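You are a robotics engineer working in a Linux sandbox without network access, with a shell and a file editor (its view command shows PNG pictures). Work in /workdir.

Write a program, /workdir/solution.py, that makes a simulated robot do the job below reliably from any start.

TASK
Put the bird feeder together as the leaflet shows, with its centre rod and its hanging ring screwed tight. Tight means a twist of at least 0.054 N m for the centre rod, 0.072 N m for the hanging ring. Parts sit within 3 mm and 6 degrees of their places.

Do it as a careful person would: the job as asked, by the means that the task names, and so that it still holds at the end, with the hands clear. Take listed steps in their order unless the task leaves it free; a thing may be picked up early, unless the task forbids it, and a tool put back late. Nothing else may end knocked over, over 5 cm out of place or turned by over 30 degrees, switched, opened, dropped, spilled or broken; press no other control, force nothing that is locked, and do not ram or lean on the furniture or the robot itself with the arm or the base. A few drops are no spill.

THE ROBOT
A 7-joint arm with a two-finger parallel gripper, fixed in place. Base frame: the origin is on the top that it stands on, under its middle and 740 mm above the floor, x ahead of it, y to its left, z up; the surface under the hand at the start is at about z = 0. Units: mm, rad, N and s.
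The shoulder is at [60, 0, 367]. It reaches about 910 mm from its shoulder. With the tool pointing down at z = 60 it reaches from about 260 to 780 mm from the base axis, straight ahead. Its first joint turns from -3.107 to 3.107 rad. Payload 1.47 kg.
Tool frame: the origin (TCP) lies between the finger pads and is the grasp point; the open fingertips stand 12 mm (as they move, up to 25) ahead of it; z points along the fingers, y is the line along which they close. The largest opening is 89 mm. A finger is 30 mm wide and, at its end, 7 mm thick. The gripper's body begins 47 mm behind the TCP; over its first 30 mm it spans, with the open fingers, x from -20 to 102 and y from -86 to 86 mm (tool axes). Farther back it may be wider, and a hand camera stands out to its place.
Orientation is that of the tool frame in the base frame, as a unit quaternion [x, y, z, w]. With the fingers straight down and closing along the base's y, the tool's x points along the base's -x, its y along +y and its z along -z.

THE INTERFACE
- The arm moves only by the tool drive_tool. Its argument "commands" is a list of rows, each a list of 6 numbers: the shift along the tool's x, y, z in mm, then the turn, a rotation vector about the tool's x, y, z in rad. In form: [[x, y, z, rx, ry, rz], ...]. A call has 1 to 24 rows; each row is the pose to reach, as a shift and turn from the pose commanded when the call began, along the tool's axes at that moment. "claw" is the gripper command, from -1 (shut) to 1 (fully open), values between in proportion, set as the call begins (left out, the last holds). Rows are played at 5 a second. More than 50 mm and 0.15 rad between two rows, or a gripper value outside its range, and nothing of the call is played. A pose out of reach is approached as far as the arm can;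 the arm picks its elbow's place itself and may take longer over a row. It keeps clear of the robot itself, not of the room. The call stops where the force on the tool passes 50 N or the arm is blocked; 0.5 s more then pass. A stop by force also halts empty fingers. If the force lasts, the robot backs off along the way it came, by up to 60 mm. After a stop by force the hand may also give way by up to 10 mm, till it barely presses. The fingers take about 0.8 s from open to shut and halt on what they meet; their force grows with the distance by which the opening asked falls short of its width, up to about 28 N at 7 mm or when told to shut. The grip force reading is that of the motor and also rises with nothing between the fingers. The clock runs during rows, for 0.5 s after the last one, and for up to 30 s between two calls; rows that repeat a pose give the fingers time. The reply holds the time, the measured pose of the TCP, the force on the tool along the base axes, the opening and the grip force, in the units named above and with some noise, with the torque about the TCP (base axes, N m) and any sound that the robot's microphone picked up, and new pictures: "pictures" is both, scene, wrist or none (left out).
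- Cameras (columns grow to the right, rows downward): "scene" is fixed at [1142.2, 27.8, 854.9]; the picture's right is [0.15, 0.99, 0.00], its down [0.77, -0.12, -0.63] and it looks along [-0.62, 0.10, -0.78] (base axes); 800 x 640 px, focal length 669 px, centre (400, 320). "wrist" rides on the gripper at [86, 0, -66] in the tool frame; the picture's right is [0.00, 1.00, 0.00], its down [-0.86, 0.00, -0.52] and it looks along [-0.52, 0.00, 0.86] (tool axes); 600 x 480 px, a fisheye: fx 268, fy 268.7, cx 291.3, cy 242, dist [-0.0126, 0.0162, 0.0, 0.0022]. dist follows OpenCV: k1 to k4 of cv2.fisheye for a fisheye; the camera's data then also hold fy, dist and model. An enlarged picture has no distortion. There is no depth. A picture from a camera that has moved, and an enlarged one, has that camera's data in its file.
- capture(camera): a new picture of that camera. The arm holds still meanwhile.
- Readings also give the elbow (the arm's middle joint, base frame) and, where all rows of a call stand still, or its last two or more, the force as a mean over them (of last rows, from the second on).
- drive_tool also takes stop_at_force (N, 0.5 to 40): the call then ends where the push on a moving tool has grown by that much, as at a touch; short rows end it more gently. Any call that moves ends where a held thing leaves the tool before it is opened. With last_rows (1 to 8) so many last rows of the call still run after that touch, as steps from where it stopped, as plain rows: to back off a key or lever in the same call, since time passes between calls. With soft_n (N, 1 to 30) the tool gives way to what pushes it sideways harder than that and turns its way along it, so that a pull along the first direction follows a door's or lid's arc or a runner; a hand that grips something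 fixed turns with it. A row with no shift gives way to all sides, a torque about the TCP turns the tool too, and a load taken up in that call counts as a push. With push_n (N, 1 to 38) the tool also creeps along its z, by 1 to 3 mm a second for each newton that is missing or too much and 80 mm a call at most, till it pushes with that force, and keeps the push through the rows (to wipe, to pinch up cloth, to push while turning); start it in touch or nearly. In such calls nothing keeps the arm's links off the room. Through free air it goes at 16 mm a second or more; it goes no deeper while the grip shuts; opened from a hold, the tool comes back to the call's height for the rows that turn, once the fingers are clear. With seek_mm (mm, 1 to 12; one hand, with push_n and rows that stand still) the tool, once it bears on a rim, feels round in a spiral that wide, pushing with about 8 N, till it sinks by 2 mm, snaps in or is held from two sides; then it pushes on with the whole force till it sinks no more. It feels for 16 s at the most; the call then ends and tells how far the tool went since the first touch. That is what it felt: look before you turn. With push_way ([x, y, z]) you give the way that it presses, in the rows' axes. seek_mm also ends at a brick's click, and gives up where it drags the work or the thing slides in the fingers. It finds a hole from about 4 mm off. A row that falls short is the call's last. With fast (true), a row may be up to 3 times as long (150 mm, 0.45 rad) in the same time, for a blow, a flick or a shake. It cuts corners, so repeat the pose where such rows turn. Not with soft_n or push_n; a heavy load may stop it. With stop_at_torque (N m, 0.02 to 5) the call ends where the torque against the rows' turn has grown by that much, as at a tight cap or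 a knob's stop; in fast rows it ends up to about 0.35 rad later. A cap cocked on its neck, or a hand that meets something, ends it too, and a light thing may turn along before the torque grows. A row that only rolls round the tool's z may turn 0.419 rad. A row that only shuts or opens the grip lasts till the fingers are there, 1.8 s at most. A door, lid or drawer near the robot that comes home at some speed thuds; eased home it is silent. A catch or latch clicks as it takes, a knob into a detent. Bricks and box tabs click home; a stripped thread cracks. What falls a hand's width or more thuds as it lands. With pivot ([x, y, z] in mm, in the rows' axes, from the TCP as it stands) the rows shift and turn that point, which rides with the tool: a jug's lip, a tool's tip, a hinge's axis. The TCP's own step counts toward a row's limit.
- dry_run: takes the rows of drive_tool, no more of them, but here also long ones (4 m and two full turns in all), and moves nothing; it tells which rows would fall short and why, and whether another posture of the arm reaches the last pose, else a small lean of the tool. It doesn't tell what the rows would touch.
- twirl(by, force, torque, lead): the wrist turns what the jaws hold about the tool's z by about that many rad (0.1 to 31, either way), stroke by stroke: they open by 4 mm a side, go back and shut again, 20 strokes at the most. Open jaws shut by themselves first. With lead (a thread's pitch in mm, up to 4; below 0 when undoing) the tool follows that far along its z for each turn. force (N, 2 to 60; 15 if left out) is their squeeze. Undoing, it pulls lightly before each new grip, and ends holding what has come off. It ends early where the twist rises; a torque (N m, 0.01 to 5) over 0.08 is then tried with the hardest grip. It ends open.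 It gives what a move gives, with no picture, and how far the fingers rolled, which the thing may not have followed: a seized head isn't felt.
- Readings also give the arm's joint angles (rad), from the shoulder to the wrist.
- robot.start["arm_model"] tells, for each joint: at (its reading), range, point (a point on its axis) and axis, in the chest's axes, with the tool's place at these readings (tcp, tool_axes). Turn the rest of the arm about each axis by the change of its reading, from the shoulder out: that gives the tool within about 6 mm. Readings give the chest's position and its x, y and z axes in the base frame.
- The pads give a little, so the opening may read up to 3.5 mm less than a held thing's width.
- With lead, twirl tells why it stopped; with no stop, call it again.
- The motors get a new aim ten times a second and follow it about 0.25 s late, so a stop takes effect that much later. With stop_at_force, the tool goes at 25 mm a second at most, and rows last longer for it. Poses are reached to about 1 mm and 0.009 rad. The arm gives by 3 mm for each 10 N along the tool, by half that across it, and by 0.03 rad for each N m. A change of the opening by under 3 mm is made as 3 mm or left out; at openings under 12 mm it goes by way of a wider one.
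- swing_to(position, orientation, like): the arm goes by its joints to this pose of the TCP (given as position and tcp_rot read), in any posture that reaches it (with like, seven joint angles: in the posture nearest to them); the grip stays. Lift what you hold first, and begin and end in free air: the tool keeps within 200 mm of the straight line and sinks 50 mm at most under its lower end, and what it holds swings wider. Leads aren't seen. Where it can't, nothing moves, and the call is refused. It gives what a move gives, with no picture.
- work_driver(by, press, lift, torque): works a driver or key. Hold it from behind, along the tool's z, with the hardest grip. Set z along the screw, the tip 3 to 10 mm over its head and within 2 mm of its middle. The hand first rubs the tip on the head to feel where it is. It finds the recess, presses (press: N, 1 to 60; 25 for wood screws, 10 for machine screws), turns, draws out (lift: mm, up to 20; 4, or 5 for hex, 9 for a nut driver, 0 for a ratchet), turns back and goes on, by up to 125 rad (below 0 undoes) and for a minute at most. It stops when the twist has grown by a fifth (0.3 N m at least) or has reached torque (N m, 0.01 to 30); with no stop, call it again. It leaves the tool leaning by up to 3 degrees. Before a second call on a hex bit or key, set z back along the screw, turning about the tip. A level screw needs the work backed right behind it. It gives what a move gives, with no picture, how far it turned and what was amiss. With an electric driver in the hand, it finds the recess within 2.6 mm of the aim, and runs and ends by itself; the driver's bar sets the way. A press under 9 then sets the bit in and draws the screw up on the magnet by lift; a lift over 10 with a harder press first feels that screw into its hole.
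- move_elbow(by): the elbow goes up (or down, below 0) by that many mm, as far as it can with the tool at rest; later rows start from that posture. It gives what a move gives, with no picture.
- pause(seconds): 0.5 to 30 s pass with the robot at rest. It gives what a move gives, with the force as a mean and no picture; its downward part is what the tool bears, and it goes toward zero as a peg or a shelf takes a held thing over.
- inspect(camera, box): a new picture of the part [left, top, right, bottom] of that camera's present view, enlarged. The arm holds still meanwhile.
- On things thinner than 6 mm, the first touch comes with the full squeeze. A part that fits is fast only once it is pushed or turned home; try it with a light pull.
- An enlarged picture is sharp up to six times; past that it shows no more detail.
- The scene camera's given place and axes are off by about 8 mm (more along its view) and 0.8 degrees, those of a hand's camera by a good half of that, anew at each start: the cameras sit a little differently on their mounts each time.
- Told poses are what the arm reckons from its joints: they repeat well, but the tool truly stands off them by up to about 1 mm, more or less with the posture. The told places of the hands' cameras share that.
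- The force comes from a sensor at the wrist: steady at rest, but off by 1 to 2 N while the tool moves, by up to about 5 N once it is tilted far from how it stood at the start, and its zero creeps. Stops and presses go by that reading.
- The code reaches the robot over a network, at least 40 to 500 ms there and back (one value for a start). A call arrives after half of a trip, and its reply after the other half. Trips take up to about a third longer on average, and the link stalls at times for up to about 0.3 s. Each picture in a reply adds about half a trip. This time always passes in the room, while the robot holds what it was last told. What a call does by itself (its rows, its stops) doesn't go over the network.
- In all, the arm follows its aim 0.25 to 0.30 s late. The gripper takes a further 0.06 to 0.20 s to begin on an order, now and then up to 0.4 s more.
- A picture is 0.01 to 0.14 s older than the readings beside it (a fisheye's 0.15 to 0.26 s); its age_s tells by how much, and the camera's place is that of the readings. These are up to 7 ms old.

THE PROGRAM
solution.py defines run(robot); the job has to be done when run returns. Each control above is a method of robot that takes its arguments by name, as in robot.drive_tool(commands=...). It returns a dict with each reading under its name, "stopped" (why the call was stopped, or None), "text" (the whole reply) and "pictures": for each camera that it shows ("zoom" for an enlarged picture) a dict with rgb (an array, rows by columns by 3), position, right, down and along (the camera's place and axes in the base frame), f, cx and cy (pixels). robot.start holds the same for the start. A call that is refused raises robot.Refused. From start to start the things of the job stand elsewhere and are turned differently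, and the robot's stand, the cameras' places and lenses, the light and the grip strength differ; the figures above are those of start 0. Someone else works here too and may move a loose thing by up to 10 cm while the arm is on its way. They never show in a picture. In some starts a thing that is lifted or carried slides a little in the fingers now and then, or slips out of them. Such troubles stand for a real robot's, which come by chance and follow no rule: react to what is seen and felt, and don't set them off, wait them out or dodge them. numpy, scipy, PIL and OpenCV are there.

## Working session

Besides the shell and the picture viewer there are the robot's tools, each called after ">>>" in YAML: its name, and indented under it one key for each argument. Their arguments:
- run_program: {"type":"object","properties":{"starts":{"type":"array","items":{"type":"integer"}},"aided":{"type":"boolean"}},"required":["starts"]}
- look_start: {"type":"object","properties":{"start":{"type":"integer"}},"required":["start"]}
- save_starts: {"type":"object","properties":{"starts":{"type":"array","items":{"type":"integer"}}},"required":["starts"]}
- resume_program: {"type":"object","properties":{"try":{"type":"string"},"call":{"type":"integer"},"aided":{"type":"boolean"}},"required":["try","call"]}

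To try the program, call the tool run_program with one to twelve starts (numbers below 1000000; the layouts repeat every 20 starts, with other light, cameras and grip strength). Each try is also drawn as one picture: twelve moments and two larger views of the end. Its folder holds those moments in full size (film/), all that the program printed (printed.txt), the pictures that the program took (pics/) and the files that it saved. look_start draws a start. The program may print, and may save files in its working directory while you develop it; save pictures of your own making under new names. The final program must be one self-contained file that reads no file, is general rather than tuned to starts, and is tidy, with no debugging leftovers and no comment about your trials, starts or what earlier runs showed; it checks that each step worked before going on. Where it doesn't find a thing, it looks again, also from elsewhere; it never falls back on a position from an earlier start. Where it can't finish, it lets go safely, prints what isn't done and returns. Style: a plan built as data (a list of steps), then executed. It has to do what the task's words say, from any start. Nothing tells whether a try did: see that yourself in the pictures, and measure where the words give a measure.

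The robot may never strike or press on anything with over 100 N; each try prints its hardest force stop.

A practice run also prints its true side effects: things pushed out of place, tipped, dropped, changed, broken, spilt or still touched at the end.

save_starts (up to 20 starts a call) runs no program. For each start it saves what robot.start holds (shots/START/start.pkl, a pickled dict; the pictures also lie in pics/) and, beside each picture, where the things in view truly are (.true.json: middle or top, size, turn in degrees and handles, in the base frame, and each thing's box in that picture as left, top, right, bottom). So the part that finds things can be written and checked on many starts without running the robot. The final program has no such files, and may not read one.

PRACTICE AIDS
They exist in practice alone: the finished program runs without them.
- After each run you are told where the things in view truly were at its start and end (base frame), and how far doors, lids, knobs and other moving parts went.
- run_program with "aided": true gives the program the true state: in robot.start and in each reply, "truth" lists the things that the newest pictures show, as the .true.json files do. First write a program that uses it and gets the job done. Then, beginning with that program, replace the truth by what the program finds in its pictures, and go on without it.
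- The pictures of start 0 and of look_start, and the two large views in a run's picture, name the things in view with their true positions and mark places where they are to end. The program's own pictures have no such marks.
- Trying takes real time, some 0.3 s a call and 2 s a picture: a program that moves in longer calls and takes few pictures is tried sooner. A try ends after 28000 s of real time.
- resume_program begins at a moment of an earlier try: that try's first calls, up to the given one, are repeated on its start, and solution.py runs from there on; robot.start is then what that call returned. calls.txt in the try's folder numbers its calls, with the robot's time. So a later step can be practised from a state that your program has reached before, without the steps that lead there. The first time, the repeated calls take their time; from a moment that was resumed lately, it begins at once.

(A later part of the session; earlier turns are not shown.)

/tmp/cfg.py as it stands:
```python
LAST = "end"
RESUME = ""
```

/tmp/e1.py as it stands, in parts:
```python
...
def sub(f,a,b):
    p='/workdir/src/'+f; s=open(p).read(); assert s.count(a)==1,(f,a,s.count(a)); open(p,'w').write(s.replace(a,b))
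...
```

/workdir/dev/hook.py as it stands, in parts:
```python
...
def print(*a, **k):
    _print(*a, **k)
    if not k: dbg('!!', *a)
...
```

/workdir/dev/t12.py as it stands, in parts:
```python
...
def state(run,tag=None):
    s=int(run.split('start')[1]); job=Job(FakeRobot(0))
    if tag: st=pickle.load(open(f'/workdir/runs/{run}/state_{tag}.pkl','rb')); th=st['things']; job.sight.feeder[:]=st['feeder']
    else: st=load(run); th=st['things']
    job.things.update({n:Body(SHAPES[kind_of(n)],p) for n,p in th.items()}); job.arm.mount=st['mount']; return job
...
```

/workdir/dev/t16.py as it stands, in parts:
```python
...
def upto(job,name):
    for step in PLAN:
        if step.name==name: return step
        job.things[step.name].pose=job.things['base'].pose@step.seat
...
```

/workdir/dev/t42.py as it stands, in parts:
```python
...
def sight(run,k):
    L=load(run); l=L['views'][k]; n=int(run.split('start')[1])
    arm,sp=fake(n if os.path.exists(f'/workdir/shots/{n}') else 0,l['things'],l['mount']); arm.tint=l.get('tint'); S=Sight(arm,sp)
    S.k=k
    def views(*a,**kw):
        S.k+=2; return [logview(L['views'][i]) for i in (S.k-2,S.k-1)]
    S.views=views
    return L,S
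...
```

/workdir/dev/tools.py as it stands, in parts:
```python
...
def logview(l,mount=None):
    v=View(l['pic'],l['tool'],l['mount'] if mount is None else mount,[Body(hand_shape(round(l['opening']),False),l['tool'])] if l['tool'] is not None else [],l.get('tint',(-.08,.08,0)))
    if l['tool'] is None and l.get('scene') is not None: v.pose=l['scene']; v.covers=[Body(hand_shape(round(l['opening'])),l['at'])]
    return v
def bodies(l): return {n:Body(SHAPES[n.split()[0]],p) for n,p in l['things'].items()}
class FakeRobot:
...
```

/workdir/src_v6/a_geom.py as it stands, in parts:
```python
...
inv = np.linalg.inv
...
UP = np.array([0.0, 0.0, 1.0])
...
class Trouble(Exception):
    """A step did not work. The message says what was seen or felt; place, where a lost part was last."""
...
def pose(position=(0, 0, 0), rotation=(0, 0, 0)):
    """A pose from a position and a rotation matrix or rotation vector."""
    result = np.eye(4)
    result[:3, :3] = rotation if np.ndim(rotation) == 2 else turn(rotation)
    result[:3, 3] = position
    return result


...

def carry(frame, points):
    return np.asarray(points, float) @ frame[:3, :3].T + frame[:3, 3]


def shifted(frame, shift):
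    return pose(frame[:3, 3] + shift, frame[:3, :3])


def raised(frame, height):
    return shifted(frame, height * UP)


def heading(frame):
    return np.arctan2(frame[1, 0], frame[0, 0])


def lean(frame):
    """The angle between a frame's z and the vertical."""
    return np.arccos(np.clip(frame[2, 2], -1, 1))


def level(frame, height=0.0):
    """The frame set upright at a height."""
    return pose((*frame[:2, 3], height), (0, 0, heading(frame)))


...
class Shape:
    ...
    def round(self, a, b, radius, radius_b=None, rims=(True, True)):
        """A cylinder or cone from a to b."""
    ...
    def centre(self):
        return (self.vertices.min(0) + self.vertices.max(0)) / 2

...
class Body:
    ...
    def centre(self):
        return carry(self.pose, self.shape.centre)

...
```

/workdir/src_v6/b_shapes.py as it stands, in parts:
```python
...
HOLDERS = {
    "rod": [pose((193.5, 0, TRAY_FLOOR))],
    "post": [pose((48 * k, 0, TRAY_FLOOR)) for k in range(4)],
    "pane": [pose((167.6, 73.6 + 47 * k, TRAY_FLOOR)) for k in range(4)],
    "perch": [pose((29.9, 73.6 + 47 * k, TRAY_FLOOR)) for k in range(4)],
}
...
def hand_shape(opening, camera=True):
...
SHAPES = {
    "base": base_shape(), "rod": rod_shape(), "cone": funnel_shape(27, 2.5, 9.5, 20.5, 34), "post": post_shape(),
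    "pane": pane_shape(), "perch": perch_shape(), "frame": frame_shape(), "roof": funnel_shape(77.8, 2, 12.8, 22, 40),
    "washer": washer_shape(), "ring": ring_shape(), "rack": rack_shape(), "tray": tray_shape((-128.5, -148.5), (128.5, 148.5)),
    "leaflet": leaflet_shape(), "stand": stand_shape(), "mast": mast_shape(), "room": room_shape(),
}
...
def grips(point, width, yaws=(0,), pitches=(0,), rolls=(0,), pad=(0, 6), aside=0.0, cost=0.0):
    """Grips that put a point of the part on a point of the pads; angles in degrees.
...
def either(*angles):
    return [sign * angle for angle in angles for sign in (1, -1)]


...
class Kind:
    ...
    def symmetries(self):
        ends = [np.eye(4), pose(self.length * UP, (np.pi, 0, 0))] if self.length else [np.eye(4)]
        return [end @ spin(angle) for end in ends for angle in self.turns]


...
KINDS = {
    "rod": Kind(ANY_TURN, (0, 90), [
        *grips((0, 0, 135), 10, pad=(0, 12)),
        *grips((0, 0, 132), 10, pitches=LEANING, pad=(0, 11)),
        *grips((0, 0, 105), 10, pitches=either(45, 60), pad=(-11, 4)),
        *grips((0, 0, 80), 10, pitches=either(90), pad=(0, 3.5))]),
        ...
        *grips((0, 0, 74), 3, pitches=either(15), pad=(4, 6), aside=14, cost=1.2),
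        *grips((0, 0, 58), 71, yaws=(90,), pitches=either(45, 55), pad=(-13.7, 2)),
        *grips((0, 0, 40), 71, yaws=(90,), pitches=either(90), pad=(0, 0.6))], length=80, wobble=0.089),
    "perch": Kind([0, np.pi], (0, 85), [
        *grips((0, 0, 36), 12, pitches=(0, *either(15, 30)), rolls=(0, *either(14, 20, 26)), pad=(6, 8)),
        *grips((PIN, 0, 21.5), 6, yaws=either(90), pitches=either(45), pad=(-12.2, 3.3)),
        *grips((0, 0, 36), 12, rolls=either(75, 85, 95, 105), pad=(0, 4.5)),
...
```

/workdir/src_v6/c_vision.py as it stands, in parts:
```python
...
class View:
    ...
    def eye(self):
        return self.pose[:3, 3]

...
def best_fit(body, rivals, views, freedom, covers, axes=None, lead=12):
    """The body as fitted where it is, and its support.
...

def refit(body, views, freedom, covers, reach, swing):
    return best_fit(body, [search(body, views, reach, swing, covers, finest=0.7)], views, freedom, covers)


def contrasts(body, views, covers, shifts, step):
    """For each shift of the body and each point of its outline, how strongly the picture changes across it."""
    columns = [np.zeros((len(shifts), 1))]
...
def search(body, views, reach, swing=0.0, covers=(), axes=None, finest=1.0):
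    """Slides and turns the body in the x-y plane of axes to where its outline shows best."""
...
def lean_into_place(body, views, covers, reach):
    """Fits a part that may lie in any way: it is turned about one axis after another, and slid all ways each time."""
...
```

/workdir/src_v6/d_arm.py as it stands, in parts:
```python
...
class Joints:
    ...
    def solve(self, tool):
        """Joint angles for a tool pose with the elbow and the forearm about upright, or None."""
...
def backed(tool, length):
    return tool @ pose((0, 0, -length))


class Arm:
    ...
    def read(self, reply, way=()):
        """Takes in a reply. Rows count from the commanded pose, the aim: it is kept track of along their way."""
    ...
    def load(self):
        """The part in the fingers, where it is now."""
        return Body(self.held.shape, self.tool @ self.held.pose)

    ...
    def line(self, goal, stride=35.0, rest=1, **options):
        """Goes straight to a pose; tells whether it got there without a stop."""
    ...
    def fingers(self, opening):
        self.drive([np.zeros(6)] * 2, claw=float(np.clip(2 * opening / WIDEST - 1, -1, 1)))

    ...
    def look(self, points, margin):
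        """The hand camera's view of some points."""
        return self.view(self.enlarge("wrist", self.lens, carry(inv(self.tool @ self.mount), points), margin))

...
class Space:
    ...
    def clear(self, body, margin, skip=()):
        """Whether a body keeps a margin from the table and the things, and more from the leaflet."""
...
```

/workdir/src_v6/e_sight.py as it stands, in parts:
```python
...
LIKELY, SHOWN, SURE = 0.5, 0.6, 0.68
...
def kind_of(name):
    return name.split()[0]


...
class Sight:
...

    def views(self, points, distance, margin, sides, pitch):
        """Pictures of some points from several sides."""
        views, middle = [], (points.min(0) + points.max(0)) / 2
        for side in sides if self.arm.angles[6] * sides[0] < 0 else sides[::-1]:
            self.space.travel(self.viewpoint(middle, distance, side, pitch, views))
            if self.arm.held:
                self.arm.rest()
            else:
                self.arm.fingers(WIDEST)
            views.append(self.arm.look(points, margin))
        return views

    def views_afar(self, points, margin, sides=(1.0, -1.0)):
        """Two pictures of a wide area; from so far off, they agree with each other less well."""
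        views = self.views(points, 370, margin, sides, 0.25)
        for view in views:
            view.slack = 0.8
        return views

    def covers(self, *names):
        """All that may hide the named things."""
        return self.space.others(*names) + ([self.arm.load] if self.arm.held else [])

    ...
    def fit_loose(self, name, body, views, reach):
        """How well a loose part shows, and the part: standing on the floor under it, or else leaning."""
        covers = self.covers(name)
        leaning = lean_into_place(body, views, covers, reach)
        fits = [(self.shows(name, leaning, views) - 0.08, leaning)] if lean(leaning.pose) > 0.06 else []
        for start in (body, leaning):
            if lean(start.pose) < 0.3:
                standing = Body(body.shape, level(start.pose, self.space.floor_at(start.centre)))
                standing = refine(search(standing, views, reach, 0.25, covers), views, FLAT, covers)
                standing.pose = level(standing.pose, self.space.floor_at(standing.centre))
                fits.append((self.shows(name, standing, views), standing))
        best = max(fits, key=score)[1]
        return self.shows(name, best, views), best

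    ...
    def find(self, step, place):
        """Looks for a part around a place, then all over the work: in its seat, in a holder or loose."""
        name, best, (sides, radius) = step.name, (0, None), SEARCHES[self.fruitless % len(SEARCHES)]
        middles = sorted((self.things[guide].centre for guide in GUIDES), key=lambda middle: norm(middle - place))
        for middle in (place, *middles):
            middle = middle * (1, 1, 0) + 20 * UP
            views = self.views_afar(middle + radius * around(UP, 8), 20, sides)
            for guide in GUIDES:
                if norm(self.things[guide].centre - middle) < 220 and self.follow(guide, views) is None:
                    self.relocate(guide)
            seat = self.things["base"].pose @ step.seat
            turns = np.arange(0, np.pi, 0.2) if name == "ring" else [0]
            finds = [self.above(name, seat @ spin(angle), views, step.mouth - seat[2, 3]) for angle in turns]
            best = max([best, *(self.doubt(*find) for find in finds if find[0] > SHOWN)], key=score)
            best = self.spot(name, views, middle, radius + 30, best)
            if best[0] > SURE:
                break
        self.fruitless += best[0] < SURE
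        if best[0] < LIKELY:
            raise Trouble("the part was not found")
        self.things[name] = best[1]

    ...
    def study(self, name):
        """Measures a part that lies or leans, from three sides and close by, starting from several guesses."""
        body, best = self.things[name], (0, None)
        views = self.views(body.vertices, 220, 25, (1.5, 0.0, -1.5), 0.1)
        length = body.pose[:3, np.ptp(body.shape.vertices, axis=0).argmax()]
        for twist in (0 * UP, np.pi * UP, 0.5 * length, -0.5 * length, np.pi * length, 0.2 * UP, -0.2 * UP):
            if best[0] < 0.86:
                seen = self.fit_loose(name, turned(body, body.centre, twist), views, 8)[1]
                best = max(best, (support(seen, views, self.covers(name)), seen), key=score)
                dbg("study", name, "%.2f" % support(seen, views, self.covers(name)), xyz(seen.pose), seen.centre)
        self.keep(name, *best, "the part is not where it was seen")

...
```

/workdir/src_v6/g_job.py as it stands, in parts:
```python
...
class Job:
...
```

```bash
cd /workdir/dev; cat > /tmp/e2.py <<'E'
exec(open('/tmp/e1.py').read().split("sub('d_arm.py'")[0])
sub('c_vision.py','''def refit(body, views, freedom, covers, reach, swing):
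    return best_fit(body, [search(body, views, reach, swing, covers, finest=0.7)], views, freedom, covers)
''','''def refit(body, views, freedom, covers, reach, swing):
    """Fits a body anew around its place; one that leans a little is also tried upright."""
    upright = [Body(body.shape, level(body.pose, body.pose[2, 3]))] if 0.002 < lean(body.pose) < 0.05 else []
    rivals = [search(start, views, reach, swing, covers, finest=0.7) for start in (body, *upright)]
    return best_fit(body, rivals, views, freedom, covers)
''')
sub('e_sight.py','''        covers = self.covers(name)
        leaning = lean_into_place(body, views, covers, reach)
''','''        covers, length = self.covers(name), KINDS[kind_of(name)].length
        if length and lean(body.pose) > np.pi / 2:
            body = Body(body.shape, body.pose @ upended(length))
        leaning = lean_into_place(body, views, covers, reach)
''')
sub('b_shapes.py','''[np.eye(4), pose(self.length * UP, (np.pi, 0, 0))]''','''[np.eye(4), upended(self.length)]''')
sub('a_geom.py','''def carry(frame, points):''','''def upended(length):
    return pose(length * UP, (np.pi, 0, 0))


def carry(frame, points):''')
sub('e_sight.py','''        if best[0] < LIKELY:
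            raise Trouble("the part was not found")''','''        if best[0] < LIKELY:
            self.mistaken.clear()
            raise Trouble("the part was not found")''')
E
python3 /tmp/e2.py; cat t12.py | head -20; cat > t63.py <<'E'
from tools import *
import re,time
def dbg(*a): pass
# replay of study with and without slack
for d in sorted(glob.glob('../runs/'+sys.argv[1])):
    rows={}
    for m in re.finditer(r'#(\d+) p(\d+) study (\w+(?: \d)?) (0\.\d\d)',open(d+'/dbg.log').read()): rows[int(m.group(2))]=m.group(3)
    if not rows: continue
    L=load(d[8:])
    for p,name in rows.items():
        out=[]
        for slack in (0,0.6):
            job=Job(FakeRobot(100)); l=L['views'][p]; job.things.clear(); job.things.update(bodies(l)); V=[logview(L['views'][k]) for k in (p-2,p-1,p)]
            for v in V: v.slack=slack
            job.sight.views=lambda *a:V; res=[]
            job.sight.keep=lambda name,shown,body,c:res.append((shown,body))
            t=time.time(); job.sight.study(name); s,b=res[0]
            out.append('%.2f %s yaw %.1f lean %.1f %.0fs'%(s,b.centre.round(1),np.degrees(heading(b.pose)),np.degrees(lean(b.pose)),time.time()-t))
        print(d[8:],p,name,' | '.join(out),flush=True)
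E
(timeout 560 python3 t63.py '026*' > /tmp/a.txt 2>&1 &) ; timeout 560 python3 t63.py '025*' > /tmp/b.txt 2>&1; sleep 5; cat /tmp/a.txt /tmp/b.txt
```

```text
from t11 import *
def state(run,tag=None):
    s=int(run.split('start')[1]); job=Job(FakeRobot(0))
    if tag: st=pickle.load(open(f'/workdir/runs/{run}/state_{tag}.pkl','rb')); th=st['things']; job.sight.feeder[:]=st['feeder']
    else: st=load(run); th=st['things']
    job.things.update({n:Body(SHAPES[kind_of(n)],p) for n,p in th.items()}); job.arm.mount=st['mount']; return job
if __name__=='__main__':
    job=state('017_start1'); report(job,'post 4'); report(job,'perch 2')
    job=state('017_start5'); step=PLAN[6]; report(job,'pane 1',job.things['base'].pose@step.seat,102*UP)
    print(xyz(job.things['leaflet'].pose),xyz(job.things['base'].pose))
study washer 0.69 [ 778.34 -145.67    4.     38.82    0.  ] [ 778.34 -145.67    7.5 ]
study washer 0.68 [ 778.34 -145.67    4.   -143.77    0.  ] [ 778.34 -145.67    7.5 ]
study washer 0.68 [ 778.33 -145.67    4.     54.      0.  ] [ 778.33 -145.67    7.5 ]
study washer 0.68 [ 778.36 -145.67    4.     60.95    0.  ] [ 778.36 -145.67    7.5 ]
study washer 0.69 [ 778.33 -145.67    4.     38.82    0.  ] [ 778.33 -145.67    7.5 ]
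study washer 0.68 [ 778.35 -145.67    4.     37.      0.  ] [ 778.35 -145.67    7.5 ]
study washer 0.68 [ 778.34 -145.67    4.     36.61    0.  ] [ 778.34 -145.67    7.5 ]
study washer 0.92 [ 778.46 -145.53    4.     40.51    0.  ] [ 778.46 -145.53    7.5 ]
026_start60 131 washer 0.69 [ 778.3 -145.7    7.5] yaw 38.8 lean 0.0 11s | 0.92 [ 778.5 -145.5    7.5] yaw 40.5 lean 0.0 2s
study washer 0.87 [ 778.21 -145.78    4.     42.22    0.  ] [ 778.21 -145.78    7.5 ]
study washer 0.90 [ 778.37 -145.75    4.     57.15    0.  ] [ 778.37 -145.75    7.5 ]
026_start60 134 washer 0.87 [ 778.2 -145.8    7.5] yaw 42.2 lean 0.0 2s | 0.90 [ 778.4 -145.8    7.5] yaw 57.1 lean 0.0 2s
study post 3 0.57 [439.34 331.15  21.15 130.7   97.63] [404.51 295.91  14.51]
study post 3 0.92 [369.78 259.71  11.28 -44.79  82.5 ] [404.55 295.04  17.81]
study post 3 0.64 [439.3  330.97  20.97 130.71  97.61] [404.46 295.72  14.34]
study post 3 0.94 [369.61 259.66  10.9  -44.82  82.58] [404.43 294.96  17.36]
026_start61 43 post 3 0.92 [404.6 295.   17.8] yaw -44.8 lean 82.5 12s | 0.94 [404.4 295.   17.4] yaw -44.8 lean 82.6 13s
study post 4 0.93 [369.67 259.68  11.33 -44.92  82.23] [404.53 294.88  18.09]
study post 4 0.93 [369.62 259.69  10.8  -44.9   82.32] [404.47 294.91  17.48]
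026_start61 52 post 4 0.93 [404.5 294.9  18.1] yaw -44.9 lean 82.2 8s | 0.93 [404.5 294.9  17.5] yaw -44.9 lean 82.3 8s
study perch 2 0.90 [467.85 375.25  20.43 -57.19 107.99] [451.05 364.44  13.95]
study perch 2 0.90 [467.89 375.35  21.03 -57.15 107.97] [451.1  364.53  14.55]
026_start61 101 perch 2 0.90 [451.1 364.4  13.9] yaw -57.2 lean 108.0 4s | 0.90 [451.1 364.5  14.5] yaw -57.1 lean 108.0 4s
study perch 2 0.91 [364.31 293.65   6.53  45.15  85.2 ] [379.15 278.9    8.29]
study perch 2 0.91 [364.45 293.8    7.02  45.17  84.41] [379.27 279.06   9.06]
026_start61 107 perch 2 0.91 [379.1 278.9   8.3] yaw 45.2 lean 85.2 4s | 0.91 [379.3 279.1   9.1] yaw 45.2 lean 84.4 4s
study perch 2 0.90 [364.23 293.76   6.79  45.12  85.14] [379.06 279.     8.57]
study perch 2 0.90 [364.3  293.86   6.92  45.15  84.44] [379.13 279.13   8.95]
026_start61 110 perch 2 0.90 [379.1 279.    8.6] yaw 45.1 lean 85.1 4s | 0.90 [379.1 279.1   9. ] yaw 45.2 lean 84.4 4s
study perch 2 0.82 [208.14  90.88   2.49 133.33  83.13] [223.22 105.28   5.  ]
study perch 2 0.30 [240.62 139.39   5.59 -18.7   92.97] [233.97 119.5    4.5 ]
study perch 2 0.83 [207.9   91.28   2.76 129.11  83.31] [224.14 104.37   5.2 ]
study perch 2 0.66 [214.91  89.02  -4.9  138.79  69.07] [227.05 104.43   2.6 ]
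study perch 2 0.56 [241.21 134.97  19.06 151.22 123.12] [237.64 117.75   7.59]
study perch 2 0.70 [212.5   89.06   1.48 136.35  78.87] [226.41 104.27   5.54]
study perch 2 0.82 [210.72  89.68   1.92 133.45  80.55] [225.63 104.07   5.37]
study perch 2 0.83 [208.01  90.68   2.24 133.49  83.09] [223.04 105.13   4.76]
study perch 2 0.31 [240.8  139.32   5.72 -18.96  92.99] [234.05 119.47   4.62]
study perch 2 0.89 [208.43  91.43   2.7  129.49  82.42] [224.54 104.62   5.47]
026_start68 89 perch 2 0.83 [224.1 104.4   5.2] yaw 129.1 lean 83.3 22s | 0.89 [224.5 104.6   5.5] yaw 129.5 lean 82.4 9s
study perch 2 0.31 [217.56  75.13  12.03 104.27  73.17] [237.5   77.68  18.11]
study perch 2 0.17 [259.89  91.9   33.3  -70.6  106.05] [240.08  88.03  27.49]
study perch 2 0.26 [205.57  70.3   13.58 120.14  85.59] [223.97  80.28  15.19]
study perch 2 0.22 [233.38  65.19   8.3  122.12  61.94] [250.18  73.01  18.18]
study perch 2 0.23 [268.99  88.41  34.   116.38 127.2 ] [253.12  83.12  21.3 ]
study perch 2 0.28 [212.69  71.65  10.28 110.88  79.12] [232.49  77.43  14.24]
study perch 2 0.32 [218.85  75.6   13.47 101.29  74.27] [239.02  76.89  19.16]
study perch 2 0.34 [217.52  75.29  11.93 104.14  73.06] [237.46  77.76  18.05]
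study perch 2 0.19 [259.99  91.9   33.68 -70.26 106.8 ] [240.26  88.06  27.61]
study perch 2 0.28 [205.68  70.42  13.64 120.14  85.62] [224.08  80.41  15.25]
study perch 2 0.23 [233.36  65.07   8.36 122.27  62.04] [250.16  72.95  18.21]
study perch 2 0.24 [268.78  88.84  34.2  117.34 127.57] [253.14  83.15  21.4 ]
study perch 2 0.28 [212.66  71.6   10.25 110.7   79.2 ] [232.48  77.31  14.18]
study perch 2 0.32 [219.44  75.71  13.21 102.03  72.8 ] [239.45  77.05  19.42]
026_start68 93 perch 2 0.32 [239.   76.9  19.2] yaw 101.3 lean 74.3 21s | 0.34 [237.5  77.8  18. ] yaw 104.1 lean 73.1 21s
study perch 2 0.90 [230.83  22.81   2.61 118.64  83.64] [249.14  32.82   4.94]
study perch 2 0.94 [231.27  22.85   3.48 118.59  84.03] [249.61  32.84   5.66]
026_start68 98 perch 2 0.90 [249.1  32.8   4.9] yaw 118.6 lean 83.6 3s | 0.94 [249.6  32.8   5.7] yaw 118.6 lean 84.0 3s
study perch 3 0.93 [230.87  22.63   2.8  118.67  84.01] [249.19  32.64   4.99]
study perch 3 0.96 [231.22  22.84   3.29 118.65  83.97] [249.55  32.86   5.49]
026_start68 107 perch 3 0.93 [249.2  32.6   5. ] yaw 118.7 lean 84.0 3s | 0.96 [249.6  32.9   5.5] yaw 118.7 lean 84.0 3s
study perch 3 0.90 [365.78 283.54   6.23  44.76  83.37] [380.47 268.73   8.66]
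study perch 3 0.91 [365.87 283.58   6.95  44.78  83.41] [380.56 268.77   9.36]
026_start68 113 perch 3 0.90 [380.5 268.7   8.7] yaw 44.8 lean 83.4 4s | 0.91 [380.6 268.8   9.4] yaw 44.8 lean 83.4 4s
study perch 3 0.92 [365.75 283.62   5.94  44.72  82.68] [380.41 268.82   8.62]
study perch 3 0.89 [365.78 283.59   6.95  44.76  83.26] [380.47 268.78   9.41]
026_start68 116 perch 3 0.92 [380.4 268.8   8.6] yaw 44.7 lean 82.7 4s | 0.89 [380.5 268.8   9.4] yaw 44.8 lean 83.3 4s
study washer 0.86 [ 827.05 -216.49    4.     -4.13    0.  ] [ 827.05 -216.49    7.5 ]
study washer 0.86 [ 827.06 -216.49    4.    169.01    0.  ] [ 827.06 -216.49    7.5 ]
study washer 0.95 [ 826.87 -216.44    4.    -21.84    0.  ] [ 826.87 -216.44    7.5 ]
026_start68 152 washer 0.86 [ 827.1 -216.5    7.5] yaw 169.0 lean 0.0 3s | 0.95 [ 826.9 -216.4    7.5] yaw -21.8 lean 0.0 2s
study post 3 0.53 [441.36 330.62  17.59 140.5   97.88] [406.73 295.21  10.73]
study post 3 0.90 [369.61 258.71  11.43 -44.62  82.28] [404.12 294.26  18.14]
study post 3 0.64 [440.98 331.07  17.96 140.77  97.65] [406.44 295.55  11.3 ]
study post 3 0.92 [369.42 258.96  11.3  -44.39  82.33] [403.96 294.49  17.97]
025_start21 40 post 3 0.90 [404.1 294.3  18.1] yaw -44.6 lean 82.3 13s | 0.92 [404.  294.5  18. ] yaw -44.4 lean 82.3 13s
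study post 4 0.88 [369.51 259.07  11.38 -44.27  82.24] [404.03 294.61  18.13]
study post 4 0.89 [369.51 259.13  11.25 -44.25  82.32] [404.02 294.69  17.94]
025_start21 49 post 4 0.88 [404.  294.6  18.1] yaw -44.3 lean 82.2 8s | 0.89 [404.  294.7  17.9] yaw -44.3 lean 82.3 8s
study perch 4 0.85 [459.71 380.21  18.09 -49.21 102.5 ] [444.17 366.84  13.55]
study perch 4 0.42 [420.77 343.4    7.5  136.45  81.52] [435.09 358.45  10.6 ]
study perch 4 0.85 [459.72 380.24  18.05 -49.2  102.38] [444.18 366.85  13.55]
study perch 4 0.56 [459.25 379.22   1.05 -48.59  70.06] [444.04 366.64   8.21]
study perch 4 0.38 [421.69 344.07  18.74 -43.51 105.71] [435.53 358.8   13.05]
study perch 4 0.84 [459.68 380.13  18.26 -49.23 102.88] [444.15 366.79  13.57]
study perch 4 0.86 [459.76 380.28  17.88 -49.2  102.04] [444.2  366.88  13.5 ]
study perch 4 0.88 [459.54 379.95  19.02 -49.26 104.09] [444.08 366.68  13.91]
025_start21 110 perch 4 0.86 [444.2 366.9  13.5] yaw -49.2 lean 102.0 25s | 0.88 [444.1 366.7  13.9] yaw -49.3 lean 104.1 4s
study post 3 0.59 [441.26 328.48  19.99 139.93  98.91] [405.94 293.94  12.24]
study post 3 0.80 [369.29 258.73  12.66 -47.05  82.66] [404.95 293.19  19.04]
study post 3 0.55 [440.26 329.54  14.45 138.58  92.72] [406.15 293.06  12.08]
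study post 3 0.88 [439.54 328.68  25.19 134.37  97.12] [403.89 294.18  18.99]
study post 3 0.60 [441.12 328.62  20.04 140.04  98.87] [405.86 294.02  12.33]
study post 3 0.84 [369.21 258.67  11.73 -47.06  82.7 ] [404.87 293.14  18.08]
study post 3 0.52 [440.21 329.55  14.63 138.58  92.73] [406.09 293.08  12.25]
study post 3 0.91 [439.42 328.64  23.78 134.36  97.18] [403.76 294.15  17.53]
025_start41 40 post 3 0.88 [403.9 294.2  19. ] yaw 134.4 lean 97.1 27s | 0.91 [403.8 294.2  17.5] yaw 134.4 lean 97.2 27s
study post 4 0.92 [367.89 259.42  12.49 134.11  82.58] [403.53 293.89  18.95]
study post 4 0.94 [367.78 259.27  11.71 134.02  82.69] [403.45 293.72  18.07]
025_start41 49 post 4 0.92 [403.5 293.9  19. ] yaw 134.1 lean 82.6 8s | 0.94 [403.5 293.7  18.1] yaw 134.0 lean 82.7 9s
study perch 2 0.88 [468.44 373.25  21.18 -58.64 106.68] [451.27 362.78  15.16]
study perch 2 0.91 [468.18 373.21  21.67 -58.56 107.56] [451.1  362.76  15.34]
025_start41 98 perch 2 0.88 [451.3 362.8  15.2] yaw -58.6 lean 106.7 4s | 0.91 [451.1 362.8  15.3] yaw -58.6 lean 107.6 4s
study perch 2 0.89 [370.75 290.5   -1.16  44.84  70.82] [384.76 276.45   5.74]
study perch 2 0.92 [370.91 290.28  -1.26  44.84  69.69] [384.81 276.32   6.03]
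025_start41 104 perch 2 0.89 [384.8 276.5   5.7] yaw 44.8 lean 70.8 3s | 0.92 [384.8 276.3   6. ] yaw 44.8 lean 69.7 3s
study perch 2 0.90 [369.41 291.73   7.23  44.9   84.48] [384.17 276.93   9.25]
study perch 2 0.93 [369.47 291.75   7.72  44.95  84.36] [384.24 276.96   9.78]
025_start41 107 perch 2 0.90 [384.2 276.9   9.3] yaw 44.9 lean 84.5 4s | 0.93 [384.2 277.    9.8] yaw 44.9 lean 84.4 4s
study perch 4 0.91 [551.67 445.27   2.33  55.81  83.48] [568.93 433.55   4.72]
study perch 4 0.90 [551.66 445.19   3.    55.78  84.17] [568.94 433.45   5.13]
025_start45 105 perch 4 0.91 [568.9 433.5   4.7] yaw 55.8 lean 83.5 3s | 0.90 [568.9 433.4   5.1] yaw 55.8 lean 84.2 3s
study perch 4 0.95 [500.49 -41.36   3.1   -0.15  83.98] [500.44 -62.25   5.3 ]
study perch 4 0.96 [500.46 -41.32   3.28  -0.14  83.93] [500.41 -62.2    5.5 ]
025_start45 111 perch 4 0.95 [500.4 -62.2   5.3] yaw -0.1 lean 84.0 4s | 0.96 [500.4 -62.2   5.5] yaw -0.1 lean 83.9 4s
study perch 4 0.93 [500.69 -41.32   2.94  -0.19  83.9 ] [500.62 -62.2    5.18]
study perch 4 0.95 [500.63 -41.37   3.32  -0.17  84.47] [500.57 -62.27   5.35]
025_start45 114 perch 4 0.93 [500.6 -62.2   5.2] yaw -0.2 lean 83.9 4s | 0.95 [500.6 -62.3   5.3] yaw -0.2 lean 84.5 4s
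study perch 3 0.97 [360.47 155.24   4.   136.75   0.  ] [360.47 155.24  25.  ]
study perch 3 0.97 [360.36 155.21   4.   136.71   0.  ] [360.36 155.21  25.  ]
025_start52 92 perch 3 0.97 [360.5 155.2  25. ] yaw 136.8 lean 0.0 4s | 0.97 [360.4 155.2  25. ] yaw 136.7 lean 0.0 4s
```

```bash
cd /workdir/dev; cat > /tmp/e3.py <<'E'
exec(open('/tmp/e1.py').read().split("sub('d_arm.py'")[0])
sub('e_sight.py','''    def views(self, points, distance, margin, sides, pitch):
        """Pictures of some points from several sides."""
''','''    def views(self, points, distance, margin, sides, pitch, slack=0.0):
        """Pictures of some points from several sides, which agree with each other to about slack."""
''')
sub('e_sight.py','''            views.append(self.arm.look(points, margin))
''','''            views.append(self.arm.look(points, margin))
            views[-1].slack = slack
''')
sub('e_sight.py','''        """Two pictures of a wide area; from so far off, they agree with each other less well."""
        views = self.views(points, 370, margin, sides, 0.25)
        for view in views:
            view.slack = 0.8
        return views
''','''        """Two pictures of a wide area."""
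        return self.views(points, 370, margin, sides, 0.25, slack=0.8)
''')
sub('e_sight.py','''(1.5, 0.0, -1.5), 0.1)''','''(1.5, 0.0, -1.5), 0.1, slack=0.6)''')
E
python3 /tmp/e3.py; cat > t64.py <<'E'
from t16 import *
# a pane toppled from its holder: lying across the holders beside it
def dbg(*a): pass
if __name__=='__main__':
  for run in sys.argv[1].split(','):
    for k in (1,2,3,4):
      out=[]
      for side in (1,-1):
        job=state(run,'survey'); name=f'pane {k}'
        step=upto(job,name); h=job.things['rack'].pose@HOLDERS['pane'][k-1]
        nb=k+side; free=not(1<=nb<=4) or nb<k
        # foot on its own holder, top on the next holder or on the floor
        if not free: at=h@pose((0,0,14))@pose(rotation=(-side*np.arcsin(45/80),0,0))
        elif 1<=nb<=4: at=h@pose((0,-side*10,15.5))@pose(rotation=(-side*np.pi/2,0,0))
        else: at=h@pose((0,-side*3,16))@pose(rotation=(-side*(np.pi/2+0.17),0,0))
        job.things[name]=Body(SHAPES['pane'],at); t=time.time(); r=solve(job,step); out.append('%s %s [%.0fs]'%('lean' if not free else 'flat','>'.join(r),time.time()-t))
      print(run,k,out,flush=True)
E
(timeout 500 python3 t64.py 026_start60,026_start62 > /tmp/a.txt 2>&1 &); timeout 500 python3 t64.py 026_start70,026_start73 > /tmp/b.txt 2>&1; sleep 20; cat /tmp/a.txt /tmp/b.txt
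```

```text
026_start60 1 ['lean rack/g15>F/g3 [1s]', 'flat NONE 3s [3s]']
026_start60 2 ['lean rack/g15>F/g3 [1s]', 'flat NONE 2s [2s]']
026_start60 3 ['lean rack/g17>F/g3 [1s]', 'flat NONE 3s [3s]']
026_start60 4 ['flat NONE 1s [1s]', 'flat NONE 3s [3s]']
026_start62 1 ['lean NONE 1s [1s]', 'flat NONE 1s [1s]']
026_start62 2 ['lean NONE 1s [1s]', 'flat NONE 1s [1s]']
026_start62 3 ['lean NONE 1s [1s]', 'flat NONE 1s [1s]']
026_start62 4 ['flat NONE 3s [3s]', 'flat NONE 3s [3s]']
026_start70 1 ['lean NONE 3s [3s]', 'flat NONE 5s [5s]']
026_start70 2 ['lean rack/g15>F/g9 [1s]', 'flat lie/g18>rack/g14>F/g9 [2s]']
026_start70 3 ['lean rack/g15>F/g3 [1s]', 'flat lie/g18>rack/g14>F/g3 [2s]']
026_start70 4 ['flat rack/g14>F/g3 [1s]', 'flat rack/g14>F/g3 [1s]']
026_start73 1 ['lean NONE 1s [1s]', 'flat NONE 1s [1s]']
026_start73 2 ['lean NONE 1s [1s]', 'flat NONE 1s [1s]']
026_start73 3 ['lean NONE 1s [1s]', 'flat NONE 1s [1s]']
026_start73 4 ['flat lie/g18>rack/g14>F/g6 [2s]', 'flat rack/g14>F/g6 [1s]']
```

```bash
cd /workdir/dev; cat > /tmp/e4.py <<'E'
exec(open('/tmp/e1.py').read().split("sub('d_arm.py'")[0])
sub('b_shapes.py','''        *grips((0, 0, 40), 71, yaws=(90,), pitches=either(90), pad=(0, 0.6))], length=80''','''        *grips((0, 0, 40), 71, yaws=(90,), pitches=either(90), pad=(0, 0.6)),
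        *grips((0, 0, 40), 71, yaws=(90,), pitches=either(55, 65, 75), pad=(-13, 1.1), cost=1.5),
        *grips((0, 0, 40), 80, rolls=either(90), pad=(0, 0.6), cost=0.5),
        *grips((0, 0, 40), 80, rolls=either(90), pitches=either(15, 25, 35, 45), pad=(13, 1.1), cost=0.5)], length=80''')
E
python3 /tmp/e4.py; cat > t65.py <<'E'
from t64 import *
P=SHAPES['pane']
for k,g in enumerate(KINDS['pane'].grips):
    if k>=14:
        h=Body(hand_shape(round(g.width)),g.tool); v=h.vertices; s=np.sign(g.tool[1,2])
        print(k,'tool z',g.tool[:3,2],'y',g.tool[:3,1],'deepest past the middle %.2f'%(s*v[:,1]).max())
E
python3 t65.py; (timeout 500 python3 t64.py 026_start60,026_start62 > /tmp/a.txt 2>&1 &); timeout 500 python3 t64.py 026_start70,026_start73 > /tmp/b.txt 2>&1; sleep 15; cat /tmp/a.txt /tmp/b.txt
```

```text
14 tool z [ 0.    0.71 -0.71] y [ 1. -0.  0.] deepest past the middle 0.78
15 tool z [-0.   -0.71 -0.71] y [ 1. -0.  0.] deepest past the middle 0.57
16 tool z [ 0.    0.82 -0.57] y [ 1. -0.  0.] deepest past the middle 0.95
17 tool z [-0.   -0.82 -0.57] y [ 1. -0.  0.] deepest past the middle 0.95
18 tool z [ 0.  1. -0.] y [ 1. -0.  0.] deepest past the middle 0.60
19 tool z [-0. -1. -0.] y [ 1. -0.  0.] deepest past the middle 0.60
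20 tool z [ 0.    0.82 -0.57] y [ 1. -0.  0.] deepest past the middle 0.61
21 tool z [-0.   -0.82 -0.57] y [ 1. -0.  0.] deepest past the middle 0.61
22 tool z [ 0.    0.91 -0.42] y [ 1. -0.  0.] deepest past the middle 0.79
23 tool z [-0.   -0.91 -0.42] y [ 1. -0.  0.] deepest past the middle 0.79
24 tool z [ 0.    0.97 -0.26] y [ 1. -0.  0.] deepest past the middle 0.93
25 tool z [-0.   -0.97 -0.26] y [ 1. -0.  0.] deepest past the middle 0.93
26 tool z [ 0.  1. -0.] y [ 0. -0. -1.] deepest past the middle 0.60
27 tool z [ 0. -1. -0.] y [ 0. -0.  1.] deepest past the middle 0.60
28 tool z [ 0.26  0.97 -0.  ] y [ 0. -0. -1.] deepest past the middle 0.93
29 tool z [ 0.26 -0.97 -0.  ] y [ 0. -0.  1.] deepest past the middle 0.93
30 tool z [-0.26  0.97 -0.  ] y [ 0. -0. -1.] deepest past the middle 0.93
31 tool z [-0.26 -0.97 -0.  ] y [ 0. -0.  1.] deepest past the middle 0.93
32 tool z [ 0.42  0.91 -0.  ] y [ 0. -0. -1.] deepest past the middle 0.79
33 tool z [ 0.42 -0.91 -0.  ] y [ 0. -0.  1.] deepest past the middle 0.79
34 tool z [-0.42  0.91 -0.  ] y [ 0. -0. -1.] deepest past the middle 0.79
35 tool z [-0.42 -0.91 -0.  ] y [ 0. -0.  1.] deepest past the middle 0.79
36 tool z [ 0.57  0.82 -0.  ] y [ 0. -0. -1.] deepest past the middle 0.61
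37 tool z [ 0.57 -0.82 -0.  ] y [ 0. -0.  1.] deepest past the middle 0.61
38 tool z [-0.57  0.82 -0.  ] y [ 0. -0. -1.] deepest past the middle 0.61
39 tool z [-0.57 -0.82 -0.  ] y [ 0. -0.  1.] deepest past the middle 0.61
40 tool z [ 0.71  0.71 -0.  ] y [ 0. -0. -1.] deepest past the middle 0.42
41 tool z [ 0.71 -0.71 -0.  ] y [ 0. -0.  1.] deepest past the middle 0.42
42 tool z [-0.71  0.71 -0.  ] y [ 0. -0. -1.] deepest past the middle 2.59
43 tool z [-0.71 -0.71 -0.  ] y [ 0. -0.  1.] deepest past the middle 2.59
026_start60 1 ['lean rack/g15>F/g3 [1s]', 'flat lie/g18(4s)>rack/g21>F/g3 [4s]']
026_start60 2 ['lean rack/g15>F/g3 [1s]', 'flat lie/g18(4s)>rack/g21>F/g3 [4s]']
026_start60 3 ['lean rack/g17>F/g3 [1s]', 'flat lie/g18(4s)>rack/g21>F/g3 [4s]']
026_start60 4 ['flat NONE 1s [1s]', 'flat lie/g18(4s)>rack/g21>F/g3 [5s]']
026_start62 1 ['lean NONE 1s [1s]', 'flat NONE 1s [1s]']
026_start62 2 ['lean NONE 1s [1s]', 'flat NONE 8s [8s]']
026_start62 3 ['lean NONE 1s [1s]', 'flat NONE 10s [10s]']
026_start70 1 ['lean NONE 12s [12s]', 'flat NONE 18s [18s]']
026_start70 2 ['lean rack/g15>F/g9 [1s]', 'flat lie/g18>rack/g14>F/g9 [3s]']
026_start70 3 ['lean rack/g15>F/g3 [1s]', 'flat lie/g18>rack/g14>F/g3 [3s]']
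026_start70 4 ['flat rack/g14>F/g3 [1s]', 'flat rack/g14>F/g3 [1s]']
026_start73 1 ['lean NONE 1s [1s]', 'flat NONE 1s [1s]']
026_start73 2 ['lean NONE 1s [1s]', 'flat lie/g23>rack/g14>F/g8 [3s]']
026_start73 3 ['lean NONE 1s [1s]', 'flat lie/g20>rack/g14>F/g6 [3s]']
026_start73 4 ['flat lie/g18>rack/g14>F/g6 [3s]', 'flat rack/g14>F/g6 [1s]']
```

```bash
cd /workdir/dev; cat > /tmp/e5.py <<'E'
exec(open('/tmp/e1.py').read().split("sub('d_arm.py'")[0])
sub('b_shapes.py','''        *grips((0, 0, 58), 71, yaws=(90,), pitches=either(45, 55), pad=(-13.7, 2)),
        *grips((0, 0, 40), 71, yaws=(90,), pitches=either(90), pad=(0, 0.6)),
        *grips((0, 0, 40), 71, yaws=(90,), pitches=either(55, 65, 75), pad=(-13, 1.1), cost=1.5),
        *grips((0, 0, 40), 80, rolls=either(90), pad=(0, 0.6), cost=0.5),
        *grips((0, 0, 40), 80, rolls=either(90), pitches=either(15, 25, 35, 45), pad=(13, 1.1), cost=0.5)], length=80''',
'''        *grips((0, 0, 58), 71, yaws=(90,), pitches=either(45, 55), pad=(-13.7, 1.8)),
        *grips((0, 0, 40), 71, yaws=(90,), pitches=either(65, 77, 90), pad=(-12.5, 0.75)),
        *grips((0, 0, 40), 80, rolls=either(90), pitches=(0, *either(15, 25, 35)), pad=(12.5, 0.75), cost=0.5)], length=80''')
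sub('b_shapes.py','''pitches=either(65, 77, 90), pad=(-12.5, 0.75)),''','''pitches=either(90), pad=(0, 0.6)),
        *grips((0, 0, 40), 71, yaws=(90,), pitches=either(65, 77), pad=(-12.5, 0.75), cost=1),''')
E
python3 /tmp/e5.py; python3 t65.py | awk '{print $1,$NF}' | tr '\n' ';'; cat > x2.py <<'E'

# sabotage: the first pane is let go beside its holder, so that it topples
_pick = Job.pick
def _sab(self, step):
    _pick(self, step)
    if step.name == "pane 1" and self.arm.held and not _STATE.get('dropped'):
        _STATE['dropped'] = True; arm = self.arm
        side = 1 if int(abs(self.things['base'].pose[0, 3])) % 2 else -1
        arm.line(shifted(arm.tool, side * 9 * self.things['rack'].pose[:3, 1]), 5)
        place = arm.load.centre; arm.held = None; dbg("SABOTAGE", side)
        arm.fingers(45); arm.line(backed(arm.tool, 60), 8)
        raise Trouble("dropped on purpose", place)
Job.pick = _sab
_reach = Job.reach
def _deep(self, name, grip):
    if kind_of(name) == "pane" and grip.width > 70:
        grip = replace(grip, tool=inv(self.things[name].pose) @ raised(self.things[name].pose @ grip.tool, -1.2))
    _reach(self, name, grip)
Job.reach = _deep
ATTEMPTS = 16
E
cd ..; printf 'LAST = "pane 1"\nRESUME = ""\n' > /tmp/cfg.py; ./build.sh dev "dev/x1.py dev/x2.py /tmp/cfg.py"
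```

```text
14 0.64;15 0.42;16 0.79;17 0.79;18 0.60;19 0.60;20 0.68;21 0.68;22 0.73;23 0.73;24 0.75;25 0.75;26 0.72;27 0.72;28 0.72;29 0.72;30 0.68;31 0.68;32 0.68;33 0.68;34 0.61;35 0.61;36 0.61;37 0.61;2243 solution.py
```

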